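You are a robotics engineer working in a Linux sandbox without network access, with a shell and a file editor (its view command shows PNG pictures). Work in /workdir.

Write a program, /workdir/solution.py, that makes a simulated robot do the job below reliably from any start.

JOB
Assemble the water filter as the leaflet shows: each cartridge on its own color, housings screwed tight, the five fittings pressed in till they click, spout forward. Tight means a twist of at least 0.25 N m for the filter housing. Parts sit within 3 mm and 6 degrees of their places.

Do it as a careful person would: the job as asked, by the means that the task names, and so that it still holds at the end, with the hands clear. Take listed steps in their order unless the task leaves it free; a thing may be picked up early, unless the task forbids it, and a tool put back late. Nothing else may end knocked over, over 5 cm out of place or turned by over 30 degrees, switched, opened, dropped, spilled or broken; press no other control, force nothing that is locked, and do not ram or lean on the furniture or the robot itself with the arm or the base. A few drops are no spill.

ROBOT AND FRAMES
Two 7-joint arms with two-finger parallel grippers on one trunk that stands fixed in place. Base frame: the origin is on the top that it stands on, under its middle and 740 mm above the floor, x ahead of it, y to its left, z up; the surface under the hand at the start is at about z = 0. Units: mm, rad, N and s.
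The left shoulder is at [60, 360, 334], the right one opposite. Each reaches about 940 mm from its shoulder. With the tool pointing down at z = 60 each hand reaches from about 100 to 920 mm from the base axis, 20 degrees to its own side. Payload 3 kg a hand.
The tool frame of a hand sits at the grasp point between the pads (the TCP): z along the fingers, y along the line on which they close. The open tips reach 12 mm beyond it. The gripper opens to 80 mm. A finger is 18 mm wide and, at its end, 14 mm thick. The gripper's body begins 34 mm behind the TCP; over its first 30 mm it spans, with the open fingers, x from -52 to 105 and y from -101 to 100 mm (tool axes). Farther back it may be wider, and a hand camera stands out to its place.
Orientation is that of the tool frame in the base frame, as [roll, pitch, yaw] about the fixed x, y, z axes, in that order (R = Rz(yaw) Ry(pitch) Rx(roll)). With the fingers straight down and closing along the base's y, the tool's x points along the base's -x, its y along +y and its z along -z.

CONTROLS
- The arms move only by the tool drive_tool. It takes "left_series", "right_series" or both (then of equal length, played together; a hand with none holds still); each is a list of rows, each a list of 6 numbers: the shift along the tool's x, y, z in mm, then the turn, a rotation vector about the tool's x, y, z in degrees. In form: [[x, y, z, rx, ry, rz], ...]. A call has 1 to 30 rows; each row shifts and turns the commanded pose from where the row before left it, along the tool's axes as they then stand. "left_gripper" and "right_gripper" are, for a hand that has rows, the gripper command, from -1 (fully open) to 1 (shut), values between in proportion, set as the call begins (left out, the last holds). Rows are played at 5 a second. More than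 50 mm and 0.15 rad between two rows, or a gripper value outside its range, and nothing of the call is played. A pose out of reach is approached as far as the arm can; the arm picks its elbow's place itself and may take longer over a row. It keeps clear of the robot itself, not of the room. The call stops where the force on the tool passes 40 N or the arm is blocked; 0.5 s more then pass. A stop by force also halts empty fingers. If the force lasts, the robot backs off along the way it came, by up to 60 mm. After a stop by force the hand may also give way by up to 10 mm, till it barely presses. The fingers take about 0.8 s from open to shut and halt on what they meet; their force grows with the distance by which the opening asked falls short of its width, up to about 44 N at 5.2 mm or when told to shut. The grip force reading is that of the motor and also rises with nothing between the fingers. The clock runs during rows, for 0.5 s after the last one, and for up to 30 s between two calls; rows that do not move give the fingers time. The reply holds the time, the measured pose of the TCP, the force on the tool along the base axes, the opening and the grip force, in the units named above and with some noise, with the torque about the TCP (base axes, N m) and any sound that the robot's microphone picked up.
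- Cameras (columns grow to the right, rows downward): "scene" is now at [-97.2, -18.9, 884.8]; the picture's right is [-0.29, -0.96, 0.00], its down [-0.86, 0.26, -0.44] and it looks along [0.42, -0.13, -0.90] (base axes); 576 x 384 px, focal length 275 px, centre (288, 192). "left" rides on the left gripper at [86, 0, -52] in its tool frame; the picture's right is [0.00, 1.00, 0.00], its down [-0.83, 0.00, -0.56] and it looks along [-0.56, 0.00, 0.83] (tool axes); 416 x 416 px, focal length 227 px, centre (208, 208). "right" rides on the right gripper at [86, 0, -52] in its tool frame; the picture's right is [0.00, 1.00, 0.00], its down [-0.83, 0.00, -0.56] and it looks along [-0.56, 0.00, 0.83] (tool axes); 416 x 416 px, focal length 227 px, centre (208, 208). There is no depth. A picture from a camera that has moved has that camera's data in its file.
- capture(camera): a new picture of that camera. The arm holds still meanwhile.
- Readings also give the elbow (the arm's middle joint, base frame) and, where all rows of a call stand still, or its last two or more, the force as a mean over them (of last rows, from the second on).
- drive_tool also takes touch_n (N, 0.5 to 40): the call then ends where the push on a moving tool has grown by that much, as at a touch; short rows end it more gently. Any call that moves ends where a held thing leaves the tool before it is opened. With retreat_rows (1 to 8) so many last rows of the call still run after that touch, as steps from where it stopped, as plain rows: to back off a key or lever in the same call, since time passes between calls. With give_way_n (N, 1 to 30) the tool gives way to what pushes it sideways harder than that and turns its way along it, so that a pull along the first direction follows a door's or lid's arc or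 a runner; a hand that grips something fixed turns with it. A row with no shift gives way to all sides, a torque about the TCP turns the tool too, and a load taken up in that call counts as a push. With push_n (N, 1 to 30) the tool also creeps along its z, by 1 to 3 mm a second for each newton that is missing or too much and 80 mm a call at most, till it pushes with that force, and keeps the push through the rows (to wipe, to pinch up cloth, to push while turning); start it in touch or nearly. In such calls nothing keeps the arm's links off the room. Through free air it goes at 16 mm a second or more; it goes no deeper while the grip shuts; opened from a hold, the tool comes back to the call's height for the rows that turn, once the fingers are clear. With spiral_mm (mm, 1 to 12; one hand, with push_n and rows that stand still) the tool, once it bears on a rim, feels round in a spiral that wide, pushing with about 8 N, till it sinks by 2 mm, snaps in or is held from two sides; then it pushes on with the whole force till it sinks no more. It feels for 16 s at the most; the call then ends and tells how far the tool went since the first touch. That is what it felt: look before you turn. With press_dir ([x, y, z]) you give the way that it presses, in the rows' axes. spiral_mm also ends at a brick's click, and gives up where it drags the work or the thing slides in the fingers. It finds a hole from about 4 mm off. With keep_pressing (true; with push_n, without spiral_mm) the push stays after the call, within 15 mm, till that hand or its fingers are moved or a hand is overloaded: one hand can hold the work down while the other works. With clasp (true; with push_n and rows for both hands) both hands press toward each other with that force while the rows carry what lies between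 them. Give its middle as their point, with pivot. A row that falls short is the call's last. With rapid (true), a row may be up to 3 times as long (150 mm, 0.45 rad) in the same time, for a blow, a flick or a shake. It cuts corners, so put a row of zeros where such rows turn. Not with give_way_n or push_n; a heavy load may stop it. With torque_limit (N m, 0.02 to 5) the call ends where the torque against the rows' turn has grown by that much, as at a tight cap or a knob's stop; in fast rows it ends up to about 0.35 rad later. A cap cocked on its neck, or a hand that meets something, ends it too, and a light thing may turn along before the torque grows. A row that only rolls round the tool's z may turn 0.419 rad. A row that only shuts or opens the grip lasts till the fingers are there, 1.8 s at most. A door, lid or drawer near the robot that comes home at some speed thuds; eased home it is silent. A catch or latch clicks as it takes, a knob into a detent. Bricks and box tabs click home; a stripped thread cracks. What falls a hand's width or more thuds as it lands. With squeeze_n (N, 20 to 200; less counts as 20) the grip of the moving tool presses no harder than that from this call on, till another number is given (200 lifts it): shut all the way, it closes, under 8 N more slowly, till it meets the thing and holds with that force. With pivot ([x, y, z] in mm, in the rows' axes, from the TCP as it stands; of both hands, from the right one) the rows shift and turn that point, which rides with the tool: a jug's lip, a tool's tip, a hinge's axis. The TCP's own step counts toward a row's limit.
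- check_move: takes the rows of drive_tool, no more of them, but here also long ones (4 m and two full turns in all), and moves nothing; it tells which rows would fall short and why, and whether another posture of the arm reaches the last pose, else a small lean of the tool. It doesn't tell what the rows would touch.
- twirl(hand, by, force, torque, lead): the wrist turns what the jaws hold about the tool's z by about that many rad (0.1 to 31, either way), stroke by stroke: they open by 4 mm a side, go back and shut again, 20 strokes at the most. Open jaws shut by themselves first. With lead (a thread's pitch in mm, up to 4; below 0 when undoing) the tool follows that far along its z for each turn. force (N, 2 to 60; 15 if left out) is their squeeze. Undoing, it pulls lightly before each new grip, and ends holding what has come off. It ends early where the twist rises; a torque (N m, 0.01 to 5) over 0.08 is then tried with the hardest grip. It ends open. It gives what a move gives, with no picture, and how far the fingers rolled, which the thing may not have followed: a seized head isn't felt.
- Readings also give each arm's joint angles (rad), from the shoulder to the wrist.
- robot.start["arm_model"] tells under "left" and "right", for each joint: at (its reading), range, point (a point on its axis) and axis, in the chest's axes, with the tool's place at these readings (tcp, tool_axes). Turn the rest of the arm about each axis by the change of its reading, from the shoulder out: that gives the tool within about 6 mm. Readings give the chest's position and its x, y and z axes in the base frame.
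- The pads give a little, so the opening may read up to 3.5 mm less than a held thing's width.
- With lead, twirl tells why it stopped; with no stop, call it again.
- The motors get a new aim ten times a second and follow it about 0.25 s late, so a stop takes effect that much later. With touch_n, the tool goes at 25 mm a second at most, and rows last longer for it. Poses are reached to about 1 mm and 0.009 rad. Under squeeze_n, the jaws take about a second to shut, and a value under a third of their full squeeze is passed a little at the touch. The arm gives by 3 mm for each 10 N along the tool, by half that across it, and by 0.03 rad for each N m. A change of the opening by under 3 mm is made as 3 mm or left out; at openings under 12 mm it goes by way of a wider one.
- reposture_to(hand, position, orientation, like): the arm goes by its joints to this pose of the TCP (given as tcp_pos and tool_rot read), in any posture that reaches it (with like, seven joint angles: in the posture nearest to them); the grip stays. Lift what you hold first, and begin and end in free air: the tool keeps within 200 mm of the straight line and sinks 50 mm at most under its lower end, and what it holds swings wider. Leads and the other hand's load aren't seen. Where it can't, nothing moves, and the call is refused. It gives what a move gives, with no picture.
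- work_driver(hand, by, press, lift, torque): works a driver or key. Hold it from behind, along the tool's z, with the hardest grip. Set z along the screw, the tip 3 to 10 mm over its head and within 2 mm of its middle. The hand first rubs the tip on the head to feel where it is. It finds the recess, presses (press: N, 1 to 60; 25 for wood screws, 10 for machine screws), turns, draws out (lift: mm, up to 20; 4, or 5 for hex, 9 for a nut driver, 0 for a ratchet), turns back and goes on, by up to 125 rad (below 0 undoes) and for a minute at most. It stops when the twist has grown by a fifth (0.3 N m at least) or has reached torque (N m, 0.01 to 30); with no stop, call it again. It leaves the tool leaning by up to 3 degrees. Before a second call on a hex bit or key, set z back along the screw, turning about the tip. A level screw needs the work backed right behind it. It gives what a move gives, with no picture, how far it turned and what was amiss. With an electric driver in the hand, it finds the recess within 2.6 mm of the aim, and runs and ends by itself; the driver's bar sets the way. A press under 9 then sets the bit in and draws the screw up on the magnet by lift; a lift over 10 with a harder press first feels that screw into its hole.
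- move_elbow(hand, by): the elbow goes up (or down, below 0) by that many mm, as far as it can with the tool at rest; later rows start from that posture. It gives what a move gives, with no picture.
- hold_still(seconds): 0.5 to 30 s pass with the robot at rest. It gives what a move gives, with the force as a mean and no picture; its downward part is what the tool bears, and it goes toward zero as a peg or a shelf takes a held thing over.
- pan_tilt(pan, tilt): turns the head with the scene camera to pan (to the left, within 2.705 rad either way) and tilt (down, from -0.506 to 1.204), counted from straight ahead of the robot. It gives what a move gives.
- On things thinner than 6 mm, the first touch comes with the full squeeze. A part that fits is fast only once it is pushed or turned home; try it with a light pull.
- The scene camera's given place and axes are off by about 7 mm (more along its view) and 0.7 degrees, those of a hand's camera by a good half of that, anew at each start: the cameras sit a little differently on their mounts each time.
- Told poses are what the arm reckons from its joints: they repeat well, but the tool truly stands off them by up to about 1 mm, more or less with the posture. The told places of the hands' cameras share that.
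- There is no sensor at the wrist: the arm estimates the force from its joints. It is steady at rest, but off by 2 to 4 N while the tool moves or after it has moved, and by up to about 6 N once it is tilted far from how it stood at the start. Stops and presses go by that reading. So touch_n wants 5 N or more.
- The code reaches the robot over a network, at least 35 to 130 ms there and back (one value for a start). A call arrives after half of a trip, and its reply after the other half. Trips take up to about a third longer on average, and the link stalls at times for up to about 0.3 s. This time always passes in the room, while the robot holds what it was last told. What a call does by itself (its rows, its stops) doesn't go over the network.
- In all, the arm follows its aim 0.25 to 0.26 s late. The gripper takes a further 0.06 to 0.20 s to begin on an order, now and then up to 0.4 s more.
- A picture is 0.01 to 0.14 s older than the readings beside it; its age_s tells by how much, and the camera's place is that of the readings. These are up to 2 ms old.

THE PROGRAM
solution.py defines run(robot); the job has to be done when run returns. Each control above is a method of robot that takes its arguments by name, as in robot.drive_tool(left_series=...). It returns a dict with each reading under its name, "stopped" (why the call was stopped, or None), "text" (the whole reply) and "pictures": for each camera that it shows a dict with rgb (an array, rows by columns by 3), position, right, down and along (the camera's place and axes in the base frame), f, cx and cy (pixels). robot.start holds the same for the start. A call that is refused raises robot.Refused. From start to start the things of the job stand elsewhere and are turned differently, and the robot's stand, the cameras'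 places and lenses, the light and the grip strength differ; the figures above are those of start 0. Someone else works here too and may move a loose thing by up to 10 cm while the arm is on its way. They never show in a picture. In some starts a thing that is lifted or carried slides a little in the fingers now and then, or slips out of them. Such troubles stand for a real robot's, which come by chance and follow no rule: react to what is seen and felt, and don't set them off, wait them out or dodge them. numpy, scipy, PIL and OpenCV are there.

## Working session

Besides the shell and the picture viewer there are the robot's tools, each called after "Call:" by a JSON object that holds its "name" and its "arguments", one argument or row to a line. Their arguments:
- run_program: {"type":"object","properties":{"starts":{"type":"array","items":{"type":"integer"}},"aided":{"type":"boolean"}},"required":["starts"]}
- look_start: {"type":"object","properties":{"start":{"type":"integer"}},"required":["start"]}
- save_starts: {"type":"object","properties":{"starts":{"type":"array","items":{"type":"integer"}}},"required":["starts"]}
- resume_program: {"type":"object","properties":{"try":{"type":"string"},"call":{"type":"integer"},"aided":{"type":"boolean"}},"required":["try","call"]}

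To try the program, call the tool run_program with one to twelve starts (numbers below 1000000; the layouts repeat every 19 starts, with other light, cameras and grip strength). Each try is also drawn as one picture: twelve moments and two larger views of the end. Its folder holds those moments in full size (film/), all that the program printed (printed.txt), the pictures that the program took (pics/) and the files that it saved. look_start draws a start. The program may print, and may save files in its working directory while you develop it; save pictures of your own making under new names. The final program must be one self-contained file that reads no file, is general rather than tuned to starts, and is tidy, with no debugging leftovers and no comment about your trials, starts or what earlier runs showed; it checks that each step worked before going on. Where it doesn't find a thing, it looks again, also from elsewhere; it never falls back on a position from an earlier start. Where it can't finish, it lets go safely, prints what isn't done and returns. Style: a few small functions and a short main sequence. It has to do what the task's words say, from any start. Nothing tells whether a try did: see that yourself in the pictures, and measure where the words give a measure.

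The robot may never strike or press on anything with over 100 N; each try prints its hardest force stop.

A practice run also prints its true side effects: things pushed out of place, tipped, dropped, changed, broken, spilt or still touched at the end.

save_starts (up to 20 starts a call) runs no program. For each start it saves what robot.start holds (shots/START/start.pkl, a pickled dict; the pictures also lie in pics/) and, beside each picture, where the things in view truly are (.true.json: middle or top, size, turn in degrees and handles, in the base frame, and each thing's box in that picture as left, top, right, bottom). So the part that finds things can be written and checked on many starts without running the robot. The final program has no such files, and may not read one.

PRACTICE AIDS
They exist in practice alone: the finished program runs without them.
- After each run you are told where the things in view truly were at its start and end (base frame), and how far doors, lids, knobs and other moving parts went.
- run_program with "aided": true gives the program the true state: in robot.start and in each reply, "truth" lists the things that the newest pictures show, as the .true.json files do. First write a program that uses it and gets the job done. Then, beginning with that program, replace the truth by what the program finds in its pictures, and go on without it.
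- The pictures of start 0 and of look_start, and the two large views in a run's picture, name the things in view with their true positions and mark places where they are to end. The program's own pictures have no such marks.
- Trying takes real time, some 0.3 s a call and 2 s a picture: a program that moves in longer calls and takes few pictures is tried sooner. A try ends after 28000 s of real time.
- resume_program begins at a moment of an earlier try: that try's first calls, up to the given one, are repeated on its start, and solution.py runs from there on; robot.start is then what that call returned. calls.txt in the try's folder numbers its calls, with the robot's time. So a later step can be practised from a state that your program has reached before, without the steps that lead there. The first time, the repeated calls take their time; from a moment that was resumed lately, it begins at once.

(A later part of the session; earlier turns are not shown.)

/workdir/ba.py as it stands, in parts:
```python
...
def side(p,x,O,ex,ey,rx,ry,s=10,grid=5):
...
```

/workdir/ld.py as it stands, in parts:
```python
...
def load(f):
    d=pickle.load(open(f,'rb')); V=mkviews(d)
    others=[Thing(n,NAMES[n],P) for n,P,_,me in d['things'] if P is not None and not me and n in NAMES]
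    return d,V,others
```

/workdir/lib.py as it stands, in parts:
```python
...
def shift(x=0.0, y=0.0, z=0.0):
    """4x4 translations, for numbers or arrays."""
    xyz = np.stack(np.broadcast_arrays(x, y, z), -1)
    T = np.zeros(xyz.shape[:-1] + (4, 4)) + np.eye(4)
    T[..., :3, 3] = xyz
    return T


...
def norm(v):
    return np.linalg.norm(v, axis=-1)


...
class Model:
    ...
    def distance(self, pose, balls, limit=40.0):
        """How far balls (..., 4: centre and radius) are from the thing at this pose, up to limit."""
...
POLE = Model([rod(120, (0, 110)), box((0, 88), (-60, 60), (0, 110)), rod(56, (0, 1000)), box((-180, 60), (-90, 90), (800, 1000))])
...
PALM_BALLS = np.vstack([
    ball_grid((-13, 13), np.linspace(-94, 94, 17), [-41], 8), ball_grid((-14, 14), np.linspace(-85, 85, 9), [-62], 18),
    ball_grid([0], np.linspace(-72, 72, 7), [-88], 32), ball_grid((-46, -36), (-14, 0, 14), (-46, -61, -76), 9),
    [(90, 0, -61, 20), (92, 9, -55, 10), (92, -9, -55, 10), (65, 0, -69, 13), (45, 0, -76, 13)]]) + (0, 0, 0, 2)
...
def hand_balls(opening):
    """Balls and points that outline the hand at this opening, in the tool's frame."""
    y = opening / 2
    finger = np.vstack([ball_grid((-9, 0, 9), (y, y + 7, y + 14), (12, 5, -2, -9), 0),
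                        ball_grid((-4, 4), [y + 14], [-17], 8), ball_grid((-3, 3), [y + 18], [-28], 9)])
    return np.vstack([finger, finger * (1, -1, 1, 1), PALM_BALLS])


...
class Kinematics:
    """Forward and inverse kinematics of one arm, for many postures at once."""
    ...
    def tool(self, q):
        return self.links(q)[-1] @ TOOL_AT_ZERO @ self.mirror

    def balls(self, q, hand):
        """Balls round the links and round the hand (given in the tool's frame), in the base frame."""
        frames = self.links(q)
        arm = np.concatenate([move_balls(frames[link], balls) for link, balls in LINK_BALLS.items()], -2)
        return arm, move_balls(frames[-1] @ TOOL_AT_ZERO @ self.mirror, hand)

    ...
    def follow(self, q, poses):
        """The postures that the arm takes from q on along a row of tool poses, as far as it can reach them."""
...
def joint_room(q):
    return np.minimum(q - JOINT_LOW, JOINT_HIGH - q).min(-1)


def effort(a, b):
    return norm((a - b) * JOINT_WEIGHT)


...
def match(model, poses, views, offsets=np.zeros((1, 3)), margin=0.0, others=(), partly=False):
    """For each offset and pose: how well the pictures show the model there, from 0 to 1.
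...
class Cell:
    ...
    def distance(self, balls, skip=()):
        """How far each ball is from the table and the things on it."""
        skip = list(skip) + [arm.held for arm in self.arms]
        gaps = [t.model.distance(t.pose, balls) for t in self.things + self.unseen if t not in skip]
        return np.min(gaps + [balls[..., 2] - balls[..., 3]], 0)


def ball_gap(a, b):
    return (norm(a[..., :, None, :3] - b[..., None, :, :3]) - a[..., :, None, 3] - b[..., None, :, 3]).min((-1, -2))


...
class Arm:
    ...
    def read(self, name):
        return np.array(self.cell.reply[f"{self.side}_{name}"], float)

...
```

```bash
cd /workdir && export OMP_NUM_THREADS=1 && cat > fs.py <<'EOF'
from lib import *
import glob,re,pickle,os
np.set_printoptions(precision=0,suppress=True,linewidth=200)
rows=[]
for f in sorted(glob.glob('runs/02[367]_start*/out.txt')+glob.glob('runs/031_start*/out.txt')):
    L=open(f).read().split('\n')
    for i,l in enumerate(L):
        m=re.match(r'#(\d+) t(\d+) MOVE (.*?): (\w+) tilt (\S+) w(\d+)/(\d+) cost ([\d.]+),([\d.]+),([\d.]+) rise (\d+)',l)
        r=m and re.match(r' #(\d+) refit',L[i+1])
        if not r: continue
        p=os.path.dirname(f)+'/r%04d.pkl'%int(r[1])
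        if not os.path.exists(p): continue
        d=pickle.load(open(p,'rb')); side=m[4]; k=Kinematics(side); q=d['qs'][side=='right']; oq=d['qs'][side!='right']; T=k.tool(q)
        way=k.follow(q,shift(z=-np.linspace(0,int(m[11]),6))@T)
        if len(way)<6: continue
        links,hand=k.balls(way[-1],hand_balls(int(m[6])+int(m[7])))
        short='hand met' in L[i+2]; touch='hand met' in L[i+3] and 'touch' in L[i+2]
        def g(b,y): 
            b=b[b[:,2]-b[:,3]<340]; 
            if not len(b): return 999,0
            x=norm(b[:,:2]-(60,y))-b[:,3]; return x.min(),b[x.argmin(),2]
        oy=k.shoulder[1,3]; own=g(hand,oy); oth=g(hand,-oy); ol=g(links[10:],-oy); wl=g(links[16:],oy)
        pole=POLE.distance(shift(),np.vstack([hand,links[4:]]),200).min()
        other=np.vstack(Kinematics('left' if side=='right' else 'right').balls(oq,PALM_BALLS[::4])); ends=np.vstack([links[14:],hand])
        rows.append((short,touch,f[5:16],m[1],m[3][-7:],side[0],m[5],own,oth,ol,wl,pole,ball_gap(np.vstack([links,hand]),other),ball_gap(ends,links[:7]),joint_room(way[-1]),T[:3,3]))
for r in sorted(rows,key=lambda r:min(r[7][0],r[8][0],r[9][0],r[10][0])):
    if r[0] or r[1] or min(r[7][0],r[8][0],r[9][0],r[10][0])<118 or r[11]<25: print('SHORT' if r[0] else 'touch' if r[1] else '     ',*r[2:7],'own %.0f@%.0f oth %.0f@%.0f link-oth %.0f@%.0f wrist-own %.0f@%.0f'%(*r[7],*r[8],*r[9],*r[10]),'pole %.0f other %.0f self %.0f room %.2f'%r[11:15],r[15])
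EOF
python3 fs.py
```

```text
SHORT 031_start77 906 t elbow r 90 own 97@85 oth 565@85 link-oth 542@231 wrist-own 108@155 pole 173 other 451 self 82 room 0.18 [ 222. -283.   68.]
      023_start29 56 al ring r 35 own 627@107 oth 99@136 link-oth 132@258 wrist-own 599@224 pole 61 other 87 self 263 room 0.68 [216. 360. 187.]
      027_start64 828 t elbow l 121 own 472@94 oth 100@115 link-oth 137@248 wrist-own 446@221 pole 54 other 65 self 269 room 1.00 [ 146. -223.  182.]
      023_start24 54 al ring r 0 own 634@91 oth 100@91 link-oth 114@237 wrist-own 589@237 pole 141 other 70 self 245 room 0.56 [233. 340.  86.]
      027_start67 57 al ring r 35 own 627@106 oth 100@135 link-oth 126@258 wrist-own 598@225 pole 39 other 78 self 266 room 0.70 [217. 362. 186.]
      027_start65 59 al ring r 0 own 626@92 oth 100@93 link-oth 122@238 wrist-own 584@238 pole 146 other 76 self 245 room 0.58 [237. 333.  87.]
      023_start32 720 stopper l -100 own 499@92 oth 101@80 link-oth 134@135 wrist-own 426@198 pole 36 other 80 self 261 room 0.64 [ 148. -249.   64.]
      031_start74 632 e gauge r -75 own 101@84 oth 728@64 link-oth 748@145 wrist-own 129@145 pole 200 other 492 self 95 room 0.26 [ 161. -462.   65.]
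      027_start62 59 al ring r 0 own 632@93 oth 101@94 link-oth 116@239 wrist-own 587@239 pole 141 other 70 self 245 room 0.58 [234. 337.  88.]
      026_start55 608 e gauge r -75 own 101@85 oth 728@65 link-oth 747@146 wrist-own 130@146 pole 200 other 492 self 93 room 0.25 [ 164. -462.   65.]
      023_start25 130 al ring l 0 own 101@75 oth 736@75 link-oth 789@240 wrist-own 154@240 pole 200 other 513 self 103 room 0.22 [238. 458.  69.]
      026_start42 677 stopper r -45 own 102@122 oth 768@122 link-oth 674@330 wrist-own 169@117 pole 187 other 406 self 97 room 0.14 [ 177. -457.   63.]
      023_start25 810 al ring l 15 own 102@63 oth 755@125 link-oth 830@137 wrist-own 125@122 pole 200 other 517 self 86 room 0.28 [238. 458.  80.]
      026_start44 709 t elbow l 90 own 515@71 oth 102@71 link-oth 129@260 wrist-own 505@248 pole 41 other 61 self 258 room 1.01 [ 196. -213.   72.]
      026_start49 616 stopper r 60 own 102@101 oth 759@94 link-oth 839@138 wrist-own 162@138 pole 200 other 547 self 116 room 0.30 [ 228. -469.   73.]
      026_start47 57 al ring r 35 own 665@107 oth 102@135 link-oth 119@257 wrist-own 637@222 pole 36 other 67 self 263 room 0.52 [211. 399.  90.]
      027_start60 59 al ring r 35 own 650@74 oth 103@135 link-oth 136@261 wrist-own 636@229 pole 34 other 81 self 265 room 0.54 [222. 375.  89.]
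      026_start45 519 t elbow l 123 own 470@93 oth 104@115 link-oth 134@249 wrist-own 450@223 pole 33 other 64 self 271 room 1.01 [ 150. -220.   73.]
      027_start65 96 al ring l 15 own 104@96 oth 734@89 link-oth 741@210 wrist-own 165@151 pole 200 other 492 self 119 room 0.29 [229. 466.  89.]
      027_start61 992 t elbow l 90 own 480@81 oth 104@80 link-oth 134@247 wrist-own 464@229 pole 44 other 61 self 261 room 1.05 [ 157. -214.   61.]
      031_start70 498 t elbow l -110 own 576@69 oth 104@85 link-oth 134@247 wrist-own 559@225 pole 157 other 81 self 248 room 0.64 [ 194. -302.   70.]
      026_start56 89 al ring r 0 own 590@91 oth 104@92 link-oth 121@237 wrist-own 549@237 pole 59 other 70 self 250 room 0.86 [254. 301.  86.]
      023_start37 50 al ring r 15 own 722@94 oth 105@117 link-oth 114@160 wrist-own 616@210 pole 120 other 97 self 245 room 0.46 [268. 411.  89.]
      026_start42 605 e gauge l -149 own 478@58 oth 105@92 link-oth 134@249 wrist-own 491@235 pole 53 other 67 self 257 room 1.00 [ 156. -167.   60.]
      027_start68 755 stopper r 60 own 105@101 oth 761@94 link-oth 841@139 wrist-own 165@139 pole 200 other 548 self 120 room 0.28 [ 231. -470.   73.]
      023_start32 535 t elbow l -110 own 575@70 oth 105@87 link-oth 125@251 wrist-own 558@230 pole 131 other 71 self 250 room 0.71 [ 194. -301.   72.]
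      023_start22 56 al ring r 35 own 648@92 oth 105@135 link-oth 135@259 wrist-own 628@226 pole 39 other 83 self 264 room 0.58 [223. 375.  89.]
      031_start79 60 al ring r 35 own 644@103 oth 105@135 link-oth 135@255 wrist-own 615@220 pole 62 other 88 self 262 room 0.61 [222. 376.  89.]
      026_start46 189 al ring l 15 own 106@96 oth 734@115 link-oth 808@151 wrist-own 131@160 pole 200 other 517 self 123 room 0.30 [239. 445.  89.]
      023_start28 57 al ring r 35 own 665@106 oth 106@135 link-oth 120@253 wrist-own 632@218 pole 52 other 72 self 261 room 0.52 [213. 401.  89.]
      027_start57 774 stopper r 90 own 106@70 oth 817@76 link-oth 842@138 wrist-own 128@138 pole 200 other 532 self 88 room 0.22 [ 131. -503.   65.]
      026_start45 52 al ring r 0 own 653@91 oth 106@91 link-oth 113@237 wrist-own 610@237 pole 145 other 75 self 245 room 0.46 [250. 356.  85.]
      023_start31 810 stopper l -91 own 535@96 oth 107@75 link-oth 133@215 wrist-own 465@203 pole 32 other 74 self 257 room 0.79 [ 190. -278.   66.]
      031_start72 73 al ring r 0 own 480@91 oth 107@93 link-oth 144@257 wrist-own 452@237 pole 46 other 84 self 252 room 1.01 [188. 218.  86.]
      027_start59 57 al ring r 35 own 638@105 oth 107@134 link-oth 132@258 wrist-own 612@224 pole 36 other 82 self 266 room 0.64 [223. 371.  89.]
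      023_start37 723 e gauge l 45 own 470@68 oth 107@83 link-oth 132@251 wrist-own 520@233 pole 36 other 73 self 262 room 0.94 [ 147. -165.   74.]
      031_start70 948 stopper l -111 own 489@34 oth 108@87 link-oth 145@132 wrist-own 447@184 pole -10 other 122 self 244 room 0.18 [ 150. -251.  106.]
      031_start69 1114 stopper l -95 own 533@94 oth 108@74 link-oth 133@140 wrist-own 462@200 pole 50 other 93 self 253 room 0.77 [ 191. -278.  114.]
      031_start75 653 e gauge l 32 own 461@71 oth 108@89 link-oth 133@261 wrist-own 481@247 pole 35 other 60 self 261 room 1.06 [ 147. -164.   73.]
      026_start38 97 al ring r -15 own 516@68 oth 108@89 link-oth 137@150 wrist-own 444@219 pole 34 other 69 self 259 room 0.80 [170. 252.  88.]
      026_start56 632 e gauge l 32 own 456@72 oth 108@90 link-oth 137@263 wrist-own 475@247 pole 38 other 64 self 262 room 1.07 [ 145. -166.   74.]
      023_start37 94 al ring r 0 own 596@92 oth 108@92 link-oth 119@238 wrist-own 547@238 pole 55 other 67 self 250 room 0.87 [250. 299.  87.]
      023_start24 796 stopper l -90 own 564@90 oth 108@79 link-oth 118@243 wrist-own 535@234 pole 81 other 59 self 250 room 0.86 [ 205. -292.   71.]
      027_start62 95 al ring l 15 own 109@97 oth 738@89 link-oth 758@210 wrist-own 169@151 pole 200 other 492 self 125 room 0.31 [230. 471.  89.]
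      026_start49 569 e gauge l 32 own 567@140 oth 109@82 link-oth 126@272 wrist-own 587@259 pole 39 other 70 self 258 room 0.81 [ 224. -242.   84.]
      027_start61 253 al ring r 0 own 664@78 oth 109@94 link-oth 122@239 wrist-own 587@239 pole 97 other 79 self 247 room 0.71 [268. 333.  88.]
      023_start24 169 al ring l 15 own 109@97 oth 742@90 link-oth 756@211 wrist-own 171@151 pole 200 other 492 self 126 room 0.31 [231. 473.  89.]
      026_start38 1128 stopper r 82 own 109@78 oth 792@78 link-oth 823@159 wrist-own 139@140 pole 200 other 519 self 117 room 0.28 [ 133. -497.   66.]
      031_start69 93 al ring l 15 own 110@97 oth 792@97 link-oth 819@161 wrist-own 126@161 pole 200 other 542 self 109 room 0.29 [230. 490.  90.]
      027_start66 143 al ring l 15 own 110@97 oth 753@89 link-oth 792@210 wrist-own 170@151 pole 200 other 493 self 127 room 0.30 [217. 488.  89.]
      027_start63 884 stopper l -82 own 450@75 oth 110@75 link-oth 121@145 wrist-own 421@220 pole 33 other 78 self 248 room 0.90 [ 149. -189.   57.]
      027_start61 846 stopper r 60 own 110@79 oth 786@79 link-oth 822@132 wrist-own 142@132 pole 200 other 514 self 140 room 0.22 [ 175. -456.   63.]
      023_start29 684 e gauge r 60 own 110@61 oth 677@31 link-oth 751@90 wrist-own 159@95 pole 200 other 492 self 163 room 0.24 [ 259. -303.   73.]
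      031_start77 53 al ring r 15 own 713@95 oth 110@90 link-oth 118@162 wrist-own 605@211 pole 107 other 99 self 246 room 0.56 [276. 400.  90.]
      023_start21 56 al ring r 35 own 636@107 oth 110@136 link-oth 131@256 wrist-own 601@221 pole 60 other 87 self 263 room 0.67 [224. 373.  91.]
touch 023_start28 194 al ring l 0 own 110@86 oth 765@86 link-oth 776@156 wrist-own 123@156 pole 200 other 525 self 95 room 0.18 [198. 500.  79.]
      027_start62 718 stopper l -90 own 564@89 oth 110@78 link-oth 126@241 wrist-own 537@233 pole 100 other 68 self 249 room 0.83 [ 207. -291.   70.]
touch 023_start25 700 al ring r 0 own 659@110 oth 110@73 link-oth 140@151 wrist-own 560@186 pole 160 other 142 self 246 room 0.41 [267. 356.  65.]
      027_start67 137 al ring l 0 own 110@118 oth 774@92 link-oth 817@258 wrist-own 165@258 pole 200 other 508 self 101 room 0.21 [232. 491.  87.]
      027_start57 94 al ring r -15 own 514@68 oth 110@89 link-oth 139@150 wrist-own 442@219 pole 35 other 70 self 259 room 0.80 [171. 250.  89.]
      027_start67 692 stopper l -83 own 493@73 oth 110@74 link-oth 140@135 wrist-own 448@217 pole 47 other 69 self 259 room 0.94 [ 155. -236.   62.]
      027_start63 56 al ring r 0 own 656@94 oth 111@93 link-oth 119@238 wrist-own 590@238 pole 112 other 77 self 246 room 0.66 [258. 338.  87.]
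      023_start33 106 al ring r 0 own 686@77 oth 111@93 link-oth 116@238 wrist-own 610@238 pole 113 other 81 self 246 room 0.57 [269. 355.  87.]
      027_start67 635 e gauge r 60 own 111@62 oth 679@32 link-oth 753@90 wrist-own 161@95 pole 200 other 492 self 164 room 0.24 [ 260. -305.   74.]
      026_start44 755 e gauge l 116 own 589@97 oth 114@62 link-oth 111@228 wrist-own 511@195 pole 72 other 67 self 264 room 0.40 [ 222. -326.   65.]
      031_start78 57 al ring r 35 own 640@105 oth 111@135 link-oth 139@258 wrist-own 615@224 pole 45 other 89 self 265 room 0.63 [228. 370.  89.]
      031_start79 749 stopper l -45 own 473@89 oth 111@119 link-oth 140@250 wrist-own 463@223 pole 39 other 76 self 271 room 1.04 [ 140. -223.   63.]
      026_start39 54 al ring r 15 own 715@98 oth 111@120 link-oth 118@163 wrist-own 606@214 pole 101 other 96 self 246 room 0.57 [279. 401.  93.]
      026_start54 739 t elbow l -10 own 668@104 oth 140@91 link-oth 112@238 wrist-own 629@249 pole 60 other 77 self 247 room 0.52 [ 320. -372.  114.]
      031_start71 79 al ring r 0 own 687@108 oth 112@93 link-oth 119@238 wrist-own 610@239 pole 115 other 82 self 246 room 0.57 [272. 355.  88.]
touch 023_start25 593 al ring l 0 own 112@87 oth 712@101 link-oth 791@147 wrist-own 157@147 pole 200 other 508 self 134 room 0.23 [228. 420.  76.]
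      027_start66 56 al ring r 35 own 660@107 oth 112@133 link-oth 121@250 wrist-own 618@213 pole 75 other 78 self 259 room 0.56 [216. 400.  91.]
      023_start29 737 stopper r -81 own 112@74 oth 493@73 link-oth 445@207 wrist-own 142@135 pole 79 other 359 self 109 room 0.28 [ 157. -235.   61.]
      027_start68 136 al ring r 0 own 620@94 oth 113@92 link-oth 121@238 wrist-own 578@239 pole 88 other 77 self 248 room 0.75 [265. 327.  88.]
      023_start22 723 stopper l -45 own 476@90 oth 113@119 link-oth 141@250 wrist-own 466@223 pole 42 other 77 self 270 room 1.03 [ 142. -223.   64.]
      023_start31 105 al ring l 15 own 113@96 oth 783@115 link-oth 828@160 wrist-own 135@160 pole 200 other 532 self 123 room 0.32 [232. 486.  89.]
      026_start39 761 t elbow l -75 own 574@110 oth 113@88 link-oth 140@152 wrist-own 489@202 pole 98 other 125 self 246 room 0.41 [ 224. -281.   69.]
      031_start77 987 t elbow l -75 own 573@110 oth 113@89 link-oth 140@153 wrist-own 489@203 pole 98 other 126 self 246 room 0.42 [ 224. -281.   69.]
      026_start47 141 al ring l 15 own 114@96 oth 755@89 link-oth 794@210 wrist-own 171@151 pole 200 other 495 self 134 room 0.29 [214. 490.  89.]
      026_start44 841 stopper l 109 own 455@59 oth 114@58 link-oth 143@250 wrist-own 459@230 pole 36 other 73 self 266 room 1.04 [ 148. -189.   60.]
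      031_start75 111 al ring r 0 own 593@94 oth 115@94 link-oth 125@239 wrist-own 544@238 pole 67 other 71 self 249 room 0.87 [246. 297.  88.]
      026_start53 192 al ring r 15 own 571@97 oth 115@116 link-oth 121@260 wrist-own 550@246 pole 72 other 65 self 254 room 0.87 [225. 281.  90.]
      026_start46 60 al ring r 0 own 610@93 oth 115@107 link-oth 120@238 wrist-own 579@238 pole 139 other 72 self 245 room 0.62 [231. 329.  87.]
touch 027_start64 787 t elbow l -90 own 485@77 oth 115@90 link-oth 121@242 wrist-own 453@223 pole 52 other 66 self 248 room 1.02 [ 165. -219.   59.]
      023_start31 56 al ring r 35 own 675@105 oth 116@131 link-oth 124@249 wrist-own 638@213 pole 62 other 76 self 259 room 0.46 [217. 412.  89.]
      026_start55 916 r spout l 0 own 694@171 oth 196@182 link-oth 116@311 wrist-own 636@313 pole 54 other 58 self 250 room 0.70 [ 318. -377.  164.]
      027_start64 50 al ring r 0 own 665@94 oth 120@93 link-oth 116@237 wrist-own 611@238 pole 154 other 79 self 245 room 0.42 [255. 358.  87.]
touch 027_start64 534 t elbow l -90 own 485@77 oth 116@90 link-oth 121@242 wrist-own 451@223 pole 47 other 66 self 249 room 1.02 [ 166. -218.   59.]
      031_start69 57 al ring r 35 own 668@106 oth 117@75 link-oth 121@241 wrist-own 619@204 pole 99 other 83 self 255 room 0.48 [216. 410.  90.]
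      027_start63 679 t elbow l -65 own 486@106 oth 117@119 link-oth 144@248 wrist-own 433@221 pole 54 other 70 self 271 room 0.70 [ 193. -220.   70.]
      026_start49 414 t elbow l -90 own 482@76 oth 117@76 link-oth 123@146 wrist-own 450@221 pole 49 other 69 self 249 room 1.01 [ 164. -218.   58.]
      031_start73 647 t elbow l -10 own 667@101 oth 139@87 link-oth 117@235 wrist-own 628@246 pole 75 other 87 self 246 room 0.53 [ 319. -371.  111.]
      027_start68 555 t elbow l -90 own 482@76 oth 117@76 link-oth 123@146 wrist-own 449@221 pole 46 other 70 self 250 room 1.01 [ 163. -219.   58.]
touch 027_start61 695 t elbow l -90 own 463@75 oth 128@90 link-oth 136@241 wrist-own 434@221 pole 41 other 75 self 249 room 0.95 [ 160. -203.   58.]
      026_start45 694 stopper l -149 own 395@92 oth 131@76 link-oth 148@129 wrist-own 387@228 pole 16 other 128 self 247 room 0.77 [ 158. -144.   60.]
touch 023_start25 446 al ring l 0 own 135@78 oth 705@85 link-oth 736@166 wrist-own 158@144 pole 200 other 502 self 128 room 0.30 [237. 417.  69.]
      026_start47 551 housing r 75 own 147@63 oth 419@87 link-oth 375@239 wrist-own 180@241 pole 11 other 286 self 107 room 0.30 [ 109. -100.  157.]
      023_start29 565 t elbow l -92 own 430@76 oth 149@76 link-oth 158@146 wrist-own 404@221 pole 19 other 96 self 246 room 0.84 [ 155. -166.   58.]
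      027_start61 733 e gauge l -149 own 416@91 oth 153@115 link-oth 176@250 wrist-own 405@227 pole 20 other 100 self 276 room 0.84 [ 157. -166.   60.]
      027_start67 518 t elbow l 122 own 420@94 oth 154@116 link-oth 171@252 wrist-own 410@229 pole 23 other 94 self 273 room 0.86 [ 153. -168.   74.]
      023_start21 645 e gauge r 45 own 161@136 oth 423@91 link-oth 380@190 wrist-own 242@116 pole 11 other 309 self 108 room 0.39 [ 156. -181.   73.]
      027_start59 714 e gauge r 45 own 161@137 oth 421@92 link-oth 382@190 wrist-own 243@116 pole 10 other 311 self 107 room 0.39 [ 154. -180.   74.]
      031_start78 647 e gauge r 45 own 161@136 oth 427@92 link-oth 363@190 wrist-own 242@116 pole 8 other 292 self 107 room 0.39 [ 155. -180.   74.]
touch 031_start72 1163 ap knob l 90 own 633@86 oth 177@90 link-oth 162@253 wrist-own 607@251 pole 64 other 106 self 253 room 0.56 [ 322. -259.  107.]
      026_start47 767 stopper l 83 own 395@80 oth 163@61 link-oth 207@245 wrist-own 381@235 pole 20 other 121 self 261 room 0.75 [ 167. -118.   61.]
      026_start38 52 al ring l 0 own 166@92 oth 378@94 link-oth 434@258 wrist-own 179@162 pole 13 other 336 self 149 room 0.36 [167. 109.  87.]
      026_start47 446 housing r -75 own 189@91 oth 374@107 link-oth 366@248 wrist-own 170@240 pole 16 other 273 self 107 room 0.25 [ 101. -100.  156.]
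      023_start31 839 stopper l 93 own 369@126 oth 197@89 link-oth 181@237 wrist-own 431@229 pole 9 other 106 self 257 room 0.94 [135. -48. 124.]
      027_start59 534 t elbow l 90 own 376@58 oth 187@85 link-oth 198@243 wrist-own 417@230 pole 8 other 122 self 261 room 0.88 [142. -67.  62.]
      031_start78 522 t elbow l 90 own 376@58 oth 187@85 link-oth 198@243 wrist-own 416@231 pole 9 other 123 self 261 room 0.88 [141. -67.  62.]
      026_start44 542 housing r 0 own 217@165 oth 298@164 link-oth 310@235 wrist-own 189@310 pole 13 other 220 self 68 room 0.09 [111. -41. 243.]
      023_start21 529 t elbow r 90 own 195@75 oth 356@80 link-oth 379@147 wrist-own 245@240 pole 6 other 322 self 188 room 0.37 [144. -68.  85.]
      026_start46 732 e gauge r 60 own 199@42 oth 423@84 link-oth 304@153 wrist-own 277@101 pole 9 other 253 self 208 room 0.49 [ 191. -167.   96.]
      027_start65 590 e gauge r 60 own 201@42 oth 430@84 link-oth 298@153 wrist-own 276@101 pole 14 other 247 self 199 room 0.49 [ 197. -166.   84.]
      027_start67 310 housing r 0 own 293@165 oth 224@192 link-oth 235@236 wrist-own 286@310 pole 11 other 150 self 107 room 0.39 [113.  35. 243.]
      027_start68 509 housing r 0 own 292@165 oth 224@191 link-oth 235@235 wrist-own 286@310 pole 13 other 151 self 108 room 0.39 [113.  35. 243.]
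      027_start67 469 housing r 0 own 295@166 oth 224@165 link-oth 236@235 wrist-own 288@311 pole 7 other 150 self 108 room 0.40 [113.  34. 244.]
      026_start45 414 housing r 0 own 290@191 oth 225@165 link-oth 237@235 wrist-own 282@310 pole 9 other 154 self 105 room 0.38 [109.  33. 243.]
      031_start71 373 housing r 0 own 291@165 oth 225@166 link-oth 237@236 wrist-own 287@310 pole 14 other 154 self 107 room 0.39 [112.  34. 244.]
      031_start80 414 housing r 0 own 290@191 oth 225@165 link-oth 238@235 wrist-own 288@310 pole 10 other 154 self 106 room 0.40 [109.  33. 243.]
      027_start67 378 housing r 0 own 290@191 oth 225@165 link-oth 238@235 wrist-own 288@310 pole 11 other 155 self 106 room 0.40 [111.  33. 243.]
      023_start24 440 housing r 0 own 290@165 oth 226@192 link-oth 237@235 wrist-own 290@310 pole 10 other 152 self 107 room 0.40 [111.  33. 243.]
      027_start61 446 housing r 0 own 288@165 oth 227@165 link-oth 239@235 wrist-own 289@310 pole 12 other 155 self 106 room 0.40 [111.  31. 243.]
      031_start71 301 housing r 0 own 288@166 oth 227@165 link-oth 240@235 wrist-own 290@310 pole 14 other 156 self 106 room 0.40 [112.  31. 244.]
      026_start45 329 housing r 0 own 287@191 oth 228@164 link-oth 241@234 wrist-own 273@310 pole 8 other 158 self 103 room 0.35 [109.  30. 243.]
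      027_start62 370 housing r 0 own 287@166 oth 228@165 link-oth 239@235 wrist-own 285@311 pole 10 other 155 self 104 room 0.39 [110.  30. 244.]
      023_start29 374 housing r 0 own 289@165 oth 228@192 link-oth 239@236 wrist-own 289@310 pole 8 other 154 self 105 room 0.40 [112.  31. 243.]
      027_start63 425 housing r 0 own 287@164 oth 228@165 link-oth 239@235 wrist-own 276@309 pole 11 other 155 self 103 room 0.36 [110.  30. 243.]
      027_start64 329 housing r 0 own 287@165 oth 229@165 link-oth 241@235 wrist-own 272@310 pole 13 other 157 self 102 room 0.35 [111.  29. 243.]
      027_start63 530 housing r 0 own 286@192 oth 229@166 link-oth 243@236 wrist-own 291@310 pole 8 other 160 self 106 room 0.41 [110.  29. 244.]
      026_start44 468 housing r 0 own 285@165 oth 229@165 link-oth 241@235 wrist-own 291@310 pole 12 other 157 self 105 room 0.41 [110.  28. 243.]
      026_start42 301 housing r 0 own 286@191 oth 230@166 link-oth 243@235 wrist-own 287@310 pole 10 other 160 self 103 room 0.40 [111.  29. 243.]
      023_start31 634 t elbow l 90 own 338@53 oth 230@69 link-oth 251@252 wrist-own 346@239 pole 10 other 165 self 265 room 0.63 [170. -50.  63.]
      023_start33 513 housing r 0 own 287@191 oth 230@165 link-oth 244@235 wrist-own 290@310 pole 9 other 161 self 105 room 0.40 [112.  29. 243.]
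      026_start47 345 housing r 0 own 285@191 oth 230@165 link-oth 243@235 wrist-own 291@310 pole 9 other 160 self 104 room 0.41 [110.  27. 243.]
      027_start64 429 housing r 0 own 280@165 oth 235@191 link-oth 246@235 wrist-own 282@310 pole 9 other 161 self 98 room 0.38 [110.  23. 243.]
      031_start73 606 t elbow r 60 own 471@36 oth 274@104 link-oth 242@220 wrist-own 437@224 pole 19 other 188 self 270 room 0.48 [380. 145.  72.]
      027_start60 649 e gauge r 32 own 261@71 oth 305@71 link-oth 316@260 wrist-own 290@249 pole 22 other 226 self 243 room 0.44 [172. -18.  73.]
      031_start79 703 e gauge r 32 own 265@72 oth 302@72 link-oth 314@261 wrist-own 294@250 pole 23 other 224 self 246 room 0.45 [173. -17.  74.]
      023_start22 675 e gauge r 32 own 266@72 oth 301@72 link-oth 313@261 wrist-own 295@250 pole 24 other 224 self 247 room 0.45 [174. -18.  74.]
      031_start69 531 t elbow r -62 own 271@124 oth 303@102 link-oth 307@253 wrist-own 305@249 pole 17 other 215 self 253 room 0.48 [176. -45.  70.]
touch 027_start63 133 al ring r 0 own 499@150 oth 284@104 link-oth 279@293 wrist-own 495@284 pole 108 other 209 self 257 room 1.10 [352. 129. 130.]
touch 023_start25 404 al ring r 0 own 500@125 oth 283@154 link-oth 297@293 wrist-own 480@272 pole 118 other 229 self 263 room 1.07 [366. 162. 131.]
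touch 023_start25 555 al ring r 0 own 448@108 oth 285@157 link-oth 304@298 wrist-own 438@278 pole 124 other 229 self 264 room 0.93 [334. 118. 134.]
touch 026_start47 964 ap knob r -45 own 308@89 oth 420@134 link-oth 468@247 wrist-own 322@120 pole 158 other 377 self 274 room 0.60 [310. -28.  71.]
touch 027_start68 192 al ring l 15 own 373@118 oth 384@142 link-oth 388@187 wrist-own 309@283 pole 159 other 321 self 215 room 0.48 [355.  50. 136.]
touch 023_start25 228 al ring r 0 own 508@132 oth 325@136 link-oth 309@287 wrist-own 482@268 pole 88 other 235 self 266 room 0.42 [376. 148. 123.]
touch 027_start66 211 al ring r 15 own 445@122 oth 364@106 link-oth 316@285 wrist-own 446@279 pole 129 other 241 self 256 room 0.96 [367.  75. 125.]
touch 027_start66 175 al ring r 15 own 454@124 oth 360@140 link-oth 325@284 wrist-own 455@277 pole 135 other 251 self 256 room 0.99 [369.  68. 122.]
touch 027_start66 346 al ring r 35 own 373@122 oth 341@151 link-oth 331@286 wrist-own 344@273 pole 125 other 249 self 236 room 0.60 [335.  37. 133.]
touch 027_start68 72 al ring l 0 own 343@150 oth 385@136 link-oth 379@286 wrist-own 362@290 pole 151 other 291 self 251 room 0.65 [357.  49. 134.]
touch 027_start66 281 al ring l 15 own 345@167 oth 440@105 link-oth 445@289 wrist-own 392@282 pole 181 other 361 self 257 room 0.76 [353.  89. 133.]
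touch 027_start66 249 al ring l 15 own 347@122 oth 429@95 link-oth 382@279 wrist-own 354@281 pole 155 other 295 self 252 room 0.63 [356.  39. 126.]
touch 027_start68 346 housing r -55 own 365@141 oth 753@111 link-oth 702@319 wrist-own 396@258 pole 200 other 492 self 249 room 0.79 [ 477. -391.   95.]
touch 023_start29 778 stopper r -60 own 386@98 oth 692@60 link-oth 678@248 wrist-own 370@228 pole 200 other 492 self 273 room 0.72 [ 545. -243.   61.]
touch 027_start66 313 al ring l 15 own 373@168 oth 391@106 link-oth 403@291 wrist-own 410@282 pole 164 other 323 self 258 room 0.82 [335.  37. 133.]
```

```bash
cd /workdir && export OMP_NUM_THREADS=1 && cat > fs2.py <<'EOF'
from lib import *
import glob,re,pickle,os
np.set_printoptions(precision=2,suppress=True,linewidth=200)
n=0
for f in sorted(glob.glob('runs/02[367]_start*/out.txt')+glob.glob('runs/031_start*/out.txt')):
    L=open(f).read().split('\n'); M=None
    for i,l in enumerate(L):
        m=re.match(r'#(\d+) t(\d+) MOVE (.*?): (\w+) tilt (\S+) w(\d+)/(\d+) cost ([\d.]+),([\d.]+),([\d.]+) rise (\d+)',l)
        r=m and re.match(r' #(\d+) refit',L[i+1])
        if not r: continue
        p=os.path.dirname(f)+'/r%04d.pkl'%int(r[1])
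        if not os.path.exists(p): continue
        d=pickle.load(open(p,'rb')); side=m[4]; k=Kinematics(side); q=d['qs'][side=='right']; T=k.tool(q)
        way=k.follow(q,shift(z=-np.linspace(0,int(m[11]),6))@T); short='hand met' in L[i+2]; n+=1
        if short or len(way)<6:
            M=M or pickle.load(open(os.path.dirname(f)+'/moves.pkl','rb')); e=[e for e in M if e['n']<int(r[1])][-1]; e2=[e for e in M if e['n']>int(r[1])][0]
            print('SHORT' if short else 'ok   ',f[5:16],m[1],side[0],m[9],len(way),'q',q,'plan',e['goal'],'room %.2f %.2f'%(joint_room(q),joint_room(e['goal'])),'d %.2f'%effort(q,e['goal']))
print(n)
EOF
python3 fs2.py | cut -c1-190 | head -24
```

```text
ok    023_start29 171 l 2.3 0 q [-1.3   0.14  0.75  2.76  2.82 -0.3  -1.03] plan [-1.31  0.14  0.78  2.76  2.8  -0.3  -1.  ] room 0.04 0.06 d 0.04
ok    026_start38 564 r 5.0 0 q [-1.47  0.1   1.09  2.82  2.81 -0.29 -3.17] plan [-1.51  0.11  1.13  2.82  2.78 -0.29 -3.14] room 0.05 0.08 d 0.07
ok    027_start57 534 r 2.1 0 q [-1.1   0.13  0.71  2.81  2.8  -0.26 -3.17] plan [-1.1   0.13  0.71  2.81  2.8  -0.25 -3.17] room 0.06 0.06 d 0.01
SHORT 031_start77 683 r 10.6 0 q [ 0.19  0.12  0.38  2.86  2.87 -0.18 -0.46] plan [ 0.01  0.12  0.6   2.88  2.74 -0.18 -0.29] room -0.01 0.12 d 0.32
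SHORT 031_start77 906 r 12.5 6 q [ 0.1   0.12  0.49  2.87  2.8  -0.18 -0.36] plan [ 0.02  0.12  0.59  2.87  2.75 -0.18 -0.29] room 0.06 0.11 d 0.16
ok    031_start78 90 l 2.0 0 q [-0.13  0.15 -0.7   2.73 -2.8  -0.3   1.64] plan [-0.1   0.16 -0.73  2.73 -2.78 -0.31  1.62] room 0.06 0.08 d 0.04
1036
```

```bash
cd /workdir && sed -n '144,148p;205,209p' runs/031_start69/out.txt | cut -c1-210; sed -n '153,157p;191,195p;201,205p' runs/031_start70/out.txt | cut -c1-210; grep -c REFUSED runs/031_start*/out.txt | tr '\n' ' '
```

```text
 #628 see flush stopper 0.71 at [ 185. -286.   14.] lean 101 err [ 0.3 -0.7  0.6] tilt 99 
#628 t1271 MOVE flush stopper: left tilt 90 w32/5 cost 4.0,5.6,0.6 rise 44,44 -> None [451. 511.  17.] lean 82
  #632 reposture_to REFUSED it found no way there; nothing moved
 #635 refit flush stopper 0.64>0.82 by [-0.8 -0.7  0. ] 0.0deg; at [ 184. -286.   14.] lean 101 err [-0.5 -1.4  0.6] tilt 99
  #637 SETBACK the hand met something on its way down
 #914 see flush stopper 0.75 at [ 186. -285.   13.] lean 100 err [ 0.6 -0.1  0.5] tilt 99 
#914 t1772 MOVE flush stopper: left tilt 90 w32/5 cost 4.0,9.0,0.9 rise 44,44 -> None [340. 544.  17.] lean 82
  #918 reposture_to REFUSED it found no way there; nothing moved
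 #921 refit flush stopper 0.46>0.82 by [-1.4 -1.   0. ] 0.0deg; at [ 184. -286.   13.] lean 100 err [-0.7 -1.1  0.5] tilt 99
  #923 SETBACK the hand met something on its way down
 #667 see flush stopper 0.76 at [ 150. -247.   10.] lean 82 err [-0.5 -0.3  0.5] tilt 83 
#667 t1423 MOVE flush stopper: left tilt 110 w18/10 cost 2.8,11.9,0.1 rise 92,44 -> None [461. 408.  17.] lean 82
  #673 reposture_to REFUSED it found no way there; nothing moved
 #676 refit flush stopper 0.82>0.86 by [ 0.5 -0.5  0. ] 0.0deg; at [ 150. -248.   10.] lean 82 err [ 0.  -0.8  0.5] tilt 83
  #678 SETBACK the hand met something on its way down
 #858 see flush stopper 0.78 at [ 149. -247.   10.] lean 82 err [-0.6 -0.4  0.5] tilt 83 
#858 t1796 MOVE flush stopper: left tilt -99 w35/6 cost 9.5,2.8,0.9 rise 44,44 -> None [459. 407.  17.] lean 82
  #863 reposture_to REFUSED it found no way there; nothing moved
 #866 refit flush stopper 0.59>0.74 by [0.7 0.5 0. ] 0.0deg; at [ 150. -247.   10.] lean 82 err [0.2 0.1 0.5] tilt 83
  #868 SETBACK the hand met something on its way down
 #902 see flush stopper 0.78 at [ 149. -247.   10.] lean 82 err [-0.6 -0.4  0.5] tilt 83 
#902 t1877 MOVE flush stopper: left tilt 110 w18/10 cost 2.8,14.6,0.1 rise 92,44 -> None [461. 407.  17.] lean 82
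  #908 reposture_to REFUSED it found no way there; nothing moved
 #911 refit flush stopper 0.86>0.86 by [ 0.4 -0.5  0. ] 0.0deg; at [ 150. -248.   10.] lean 82 err [-0.3 -0.9  0.5] tilt 83
  #913 SETBACK the hand met something on its way down
runs/031_start69/out.txt:2 runs/031_start70/out.txt:3 runs/031_start71/out.txt:0 runs/031_start72/out.txt:0 runs/031_start73/out.txt:0 runs/031_start74/out.txt:0 runs/031_start75/out.txt:0 runs/031_start76/out.txt:0 runs/031_start77/out.txt:0 runs/031_start78/out.txt:0 runs/031_start79/out.txt:0 runs/031_start80/out.txt:0 
```

```bash
cd /workdir && export OMP_NUM_THREADS=1 && sed -i "s/r=m and re.match(r' #(\\\\d+) refit',L\[i+1\])/L[i+1:i+6]=[x for x in L[i+1:i+6] if 'REFUSED' not in x]+[x for x in L[i+1:i+6] if 'REFUSED' in x] if m else L[i+1:i+6]; r=m and re.match(r' #(\\\\d+) refit',L[i+1]); ref=any('REFUSED' in x for x in L[i+1:i+6])/" fs.py && sed -i "s/rows.append((short,touch,/rows.append((short,ref,/; s/if r\[0\] or r\[1\] or min(.*or r\[11\]<25: print/if r[0] or r[1]: print/; s/'touch' if r\[1\]/'refus' if r[1]/" fs.py && python3 fs.py | cut -c1-200 | head -30
```

```text
SHORT 031_start70 902 stopper l 110 own 524@64 oth 95@60 link-oth 135@135 wrist-own 455@219 pole 31 other 114 self 253 room 0.50 [ 150. -245.  110.]
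SHORT 031_start70 667 stopper l 110 own 524@65 oth 97@62 link-oth 136@136 wrist-own 454@219 pole 43 other 115 self 253 room 0.54 [ 150. -245.  112.]
SHORT 031_start77 906 t elbow r 90 own 97@85 oth 565@85 link-oth 542@231 wrist-own 108@155 pole 173 other 451 self 82 room 0.18 [ 222. -283.   68.]
SHORT 031_start69 914 stopper l 90 own 553@96 oth 99@74 link-oth 119@142 wrist-own 471@203 pole 38 other 77 self 249 room 0.80 [ 193. -283.   68.]
SHORT 031_start69 628 stopper l 90 own 542@90 oth 100@78 link-oth 131@135 wrist-own 450@185 pole 39 other 89 self 257 room 0.60 [ 185. -285.   67.]
SHORT 031_start70 858 stopper l -99 own 505@98 oth 100@84 link-oth 133@139 wrist-own 424@197 pole 51 other 103 self 255 room 0.64 [ 150. -252.   68.]
refus 027_start61 137 al ring l 0 own 124@119 oth 748@92 link-oth 766@163 wrist-own 135@163 pole 200 other 496 self 123 room 0.28 [272. 449.  87.]
refus 026_start42 545 t elbow r 45 own 188@105 oth 464@104 link-oth 467@135 wrist-own 147@202 pole 51 other 322 self 74 room 0.22 [ 308. -171.   87.]
refus 026_start39 182 al ring l 0 own 149@93 oth 806@93 link-oth 820@163 wrist-own 160@163 pole 200 other 498 self 135 room 0.35 [268. 508.  87.]
refus 023_start24 534 housing r 70 own 322@72 oth 663@127 link-oth 641@254 wrist-own 323@258 pole 200 other 494 self 260 room 0.55 [ 500. -277.   88.]
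```

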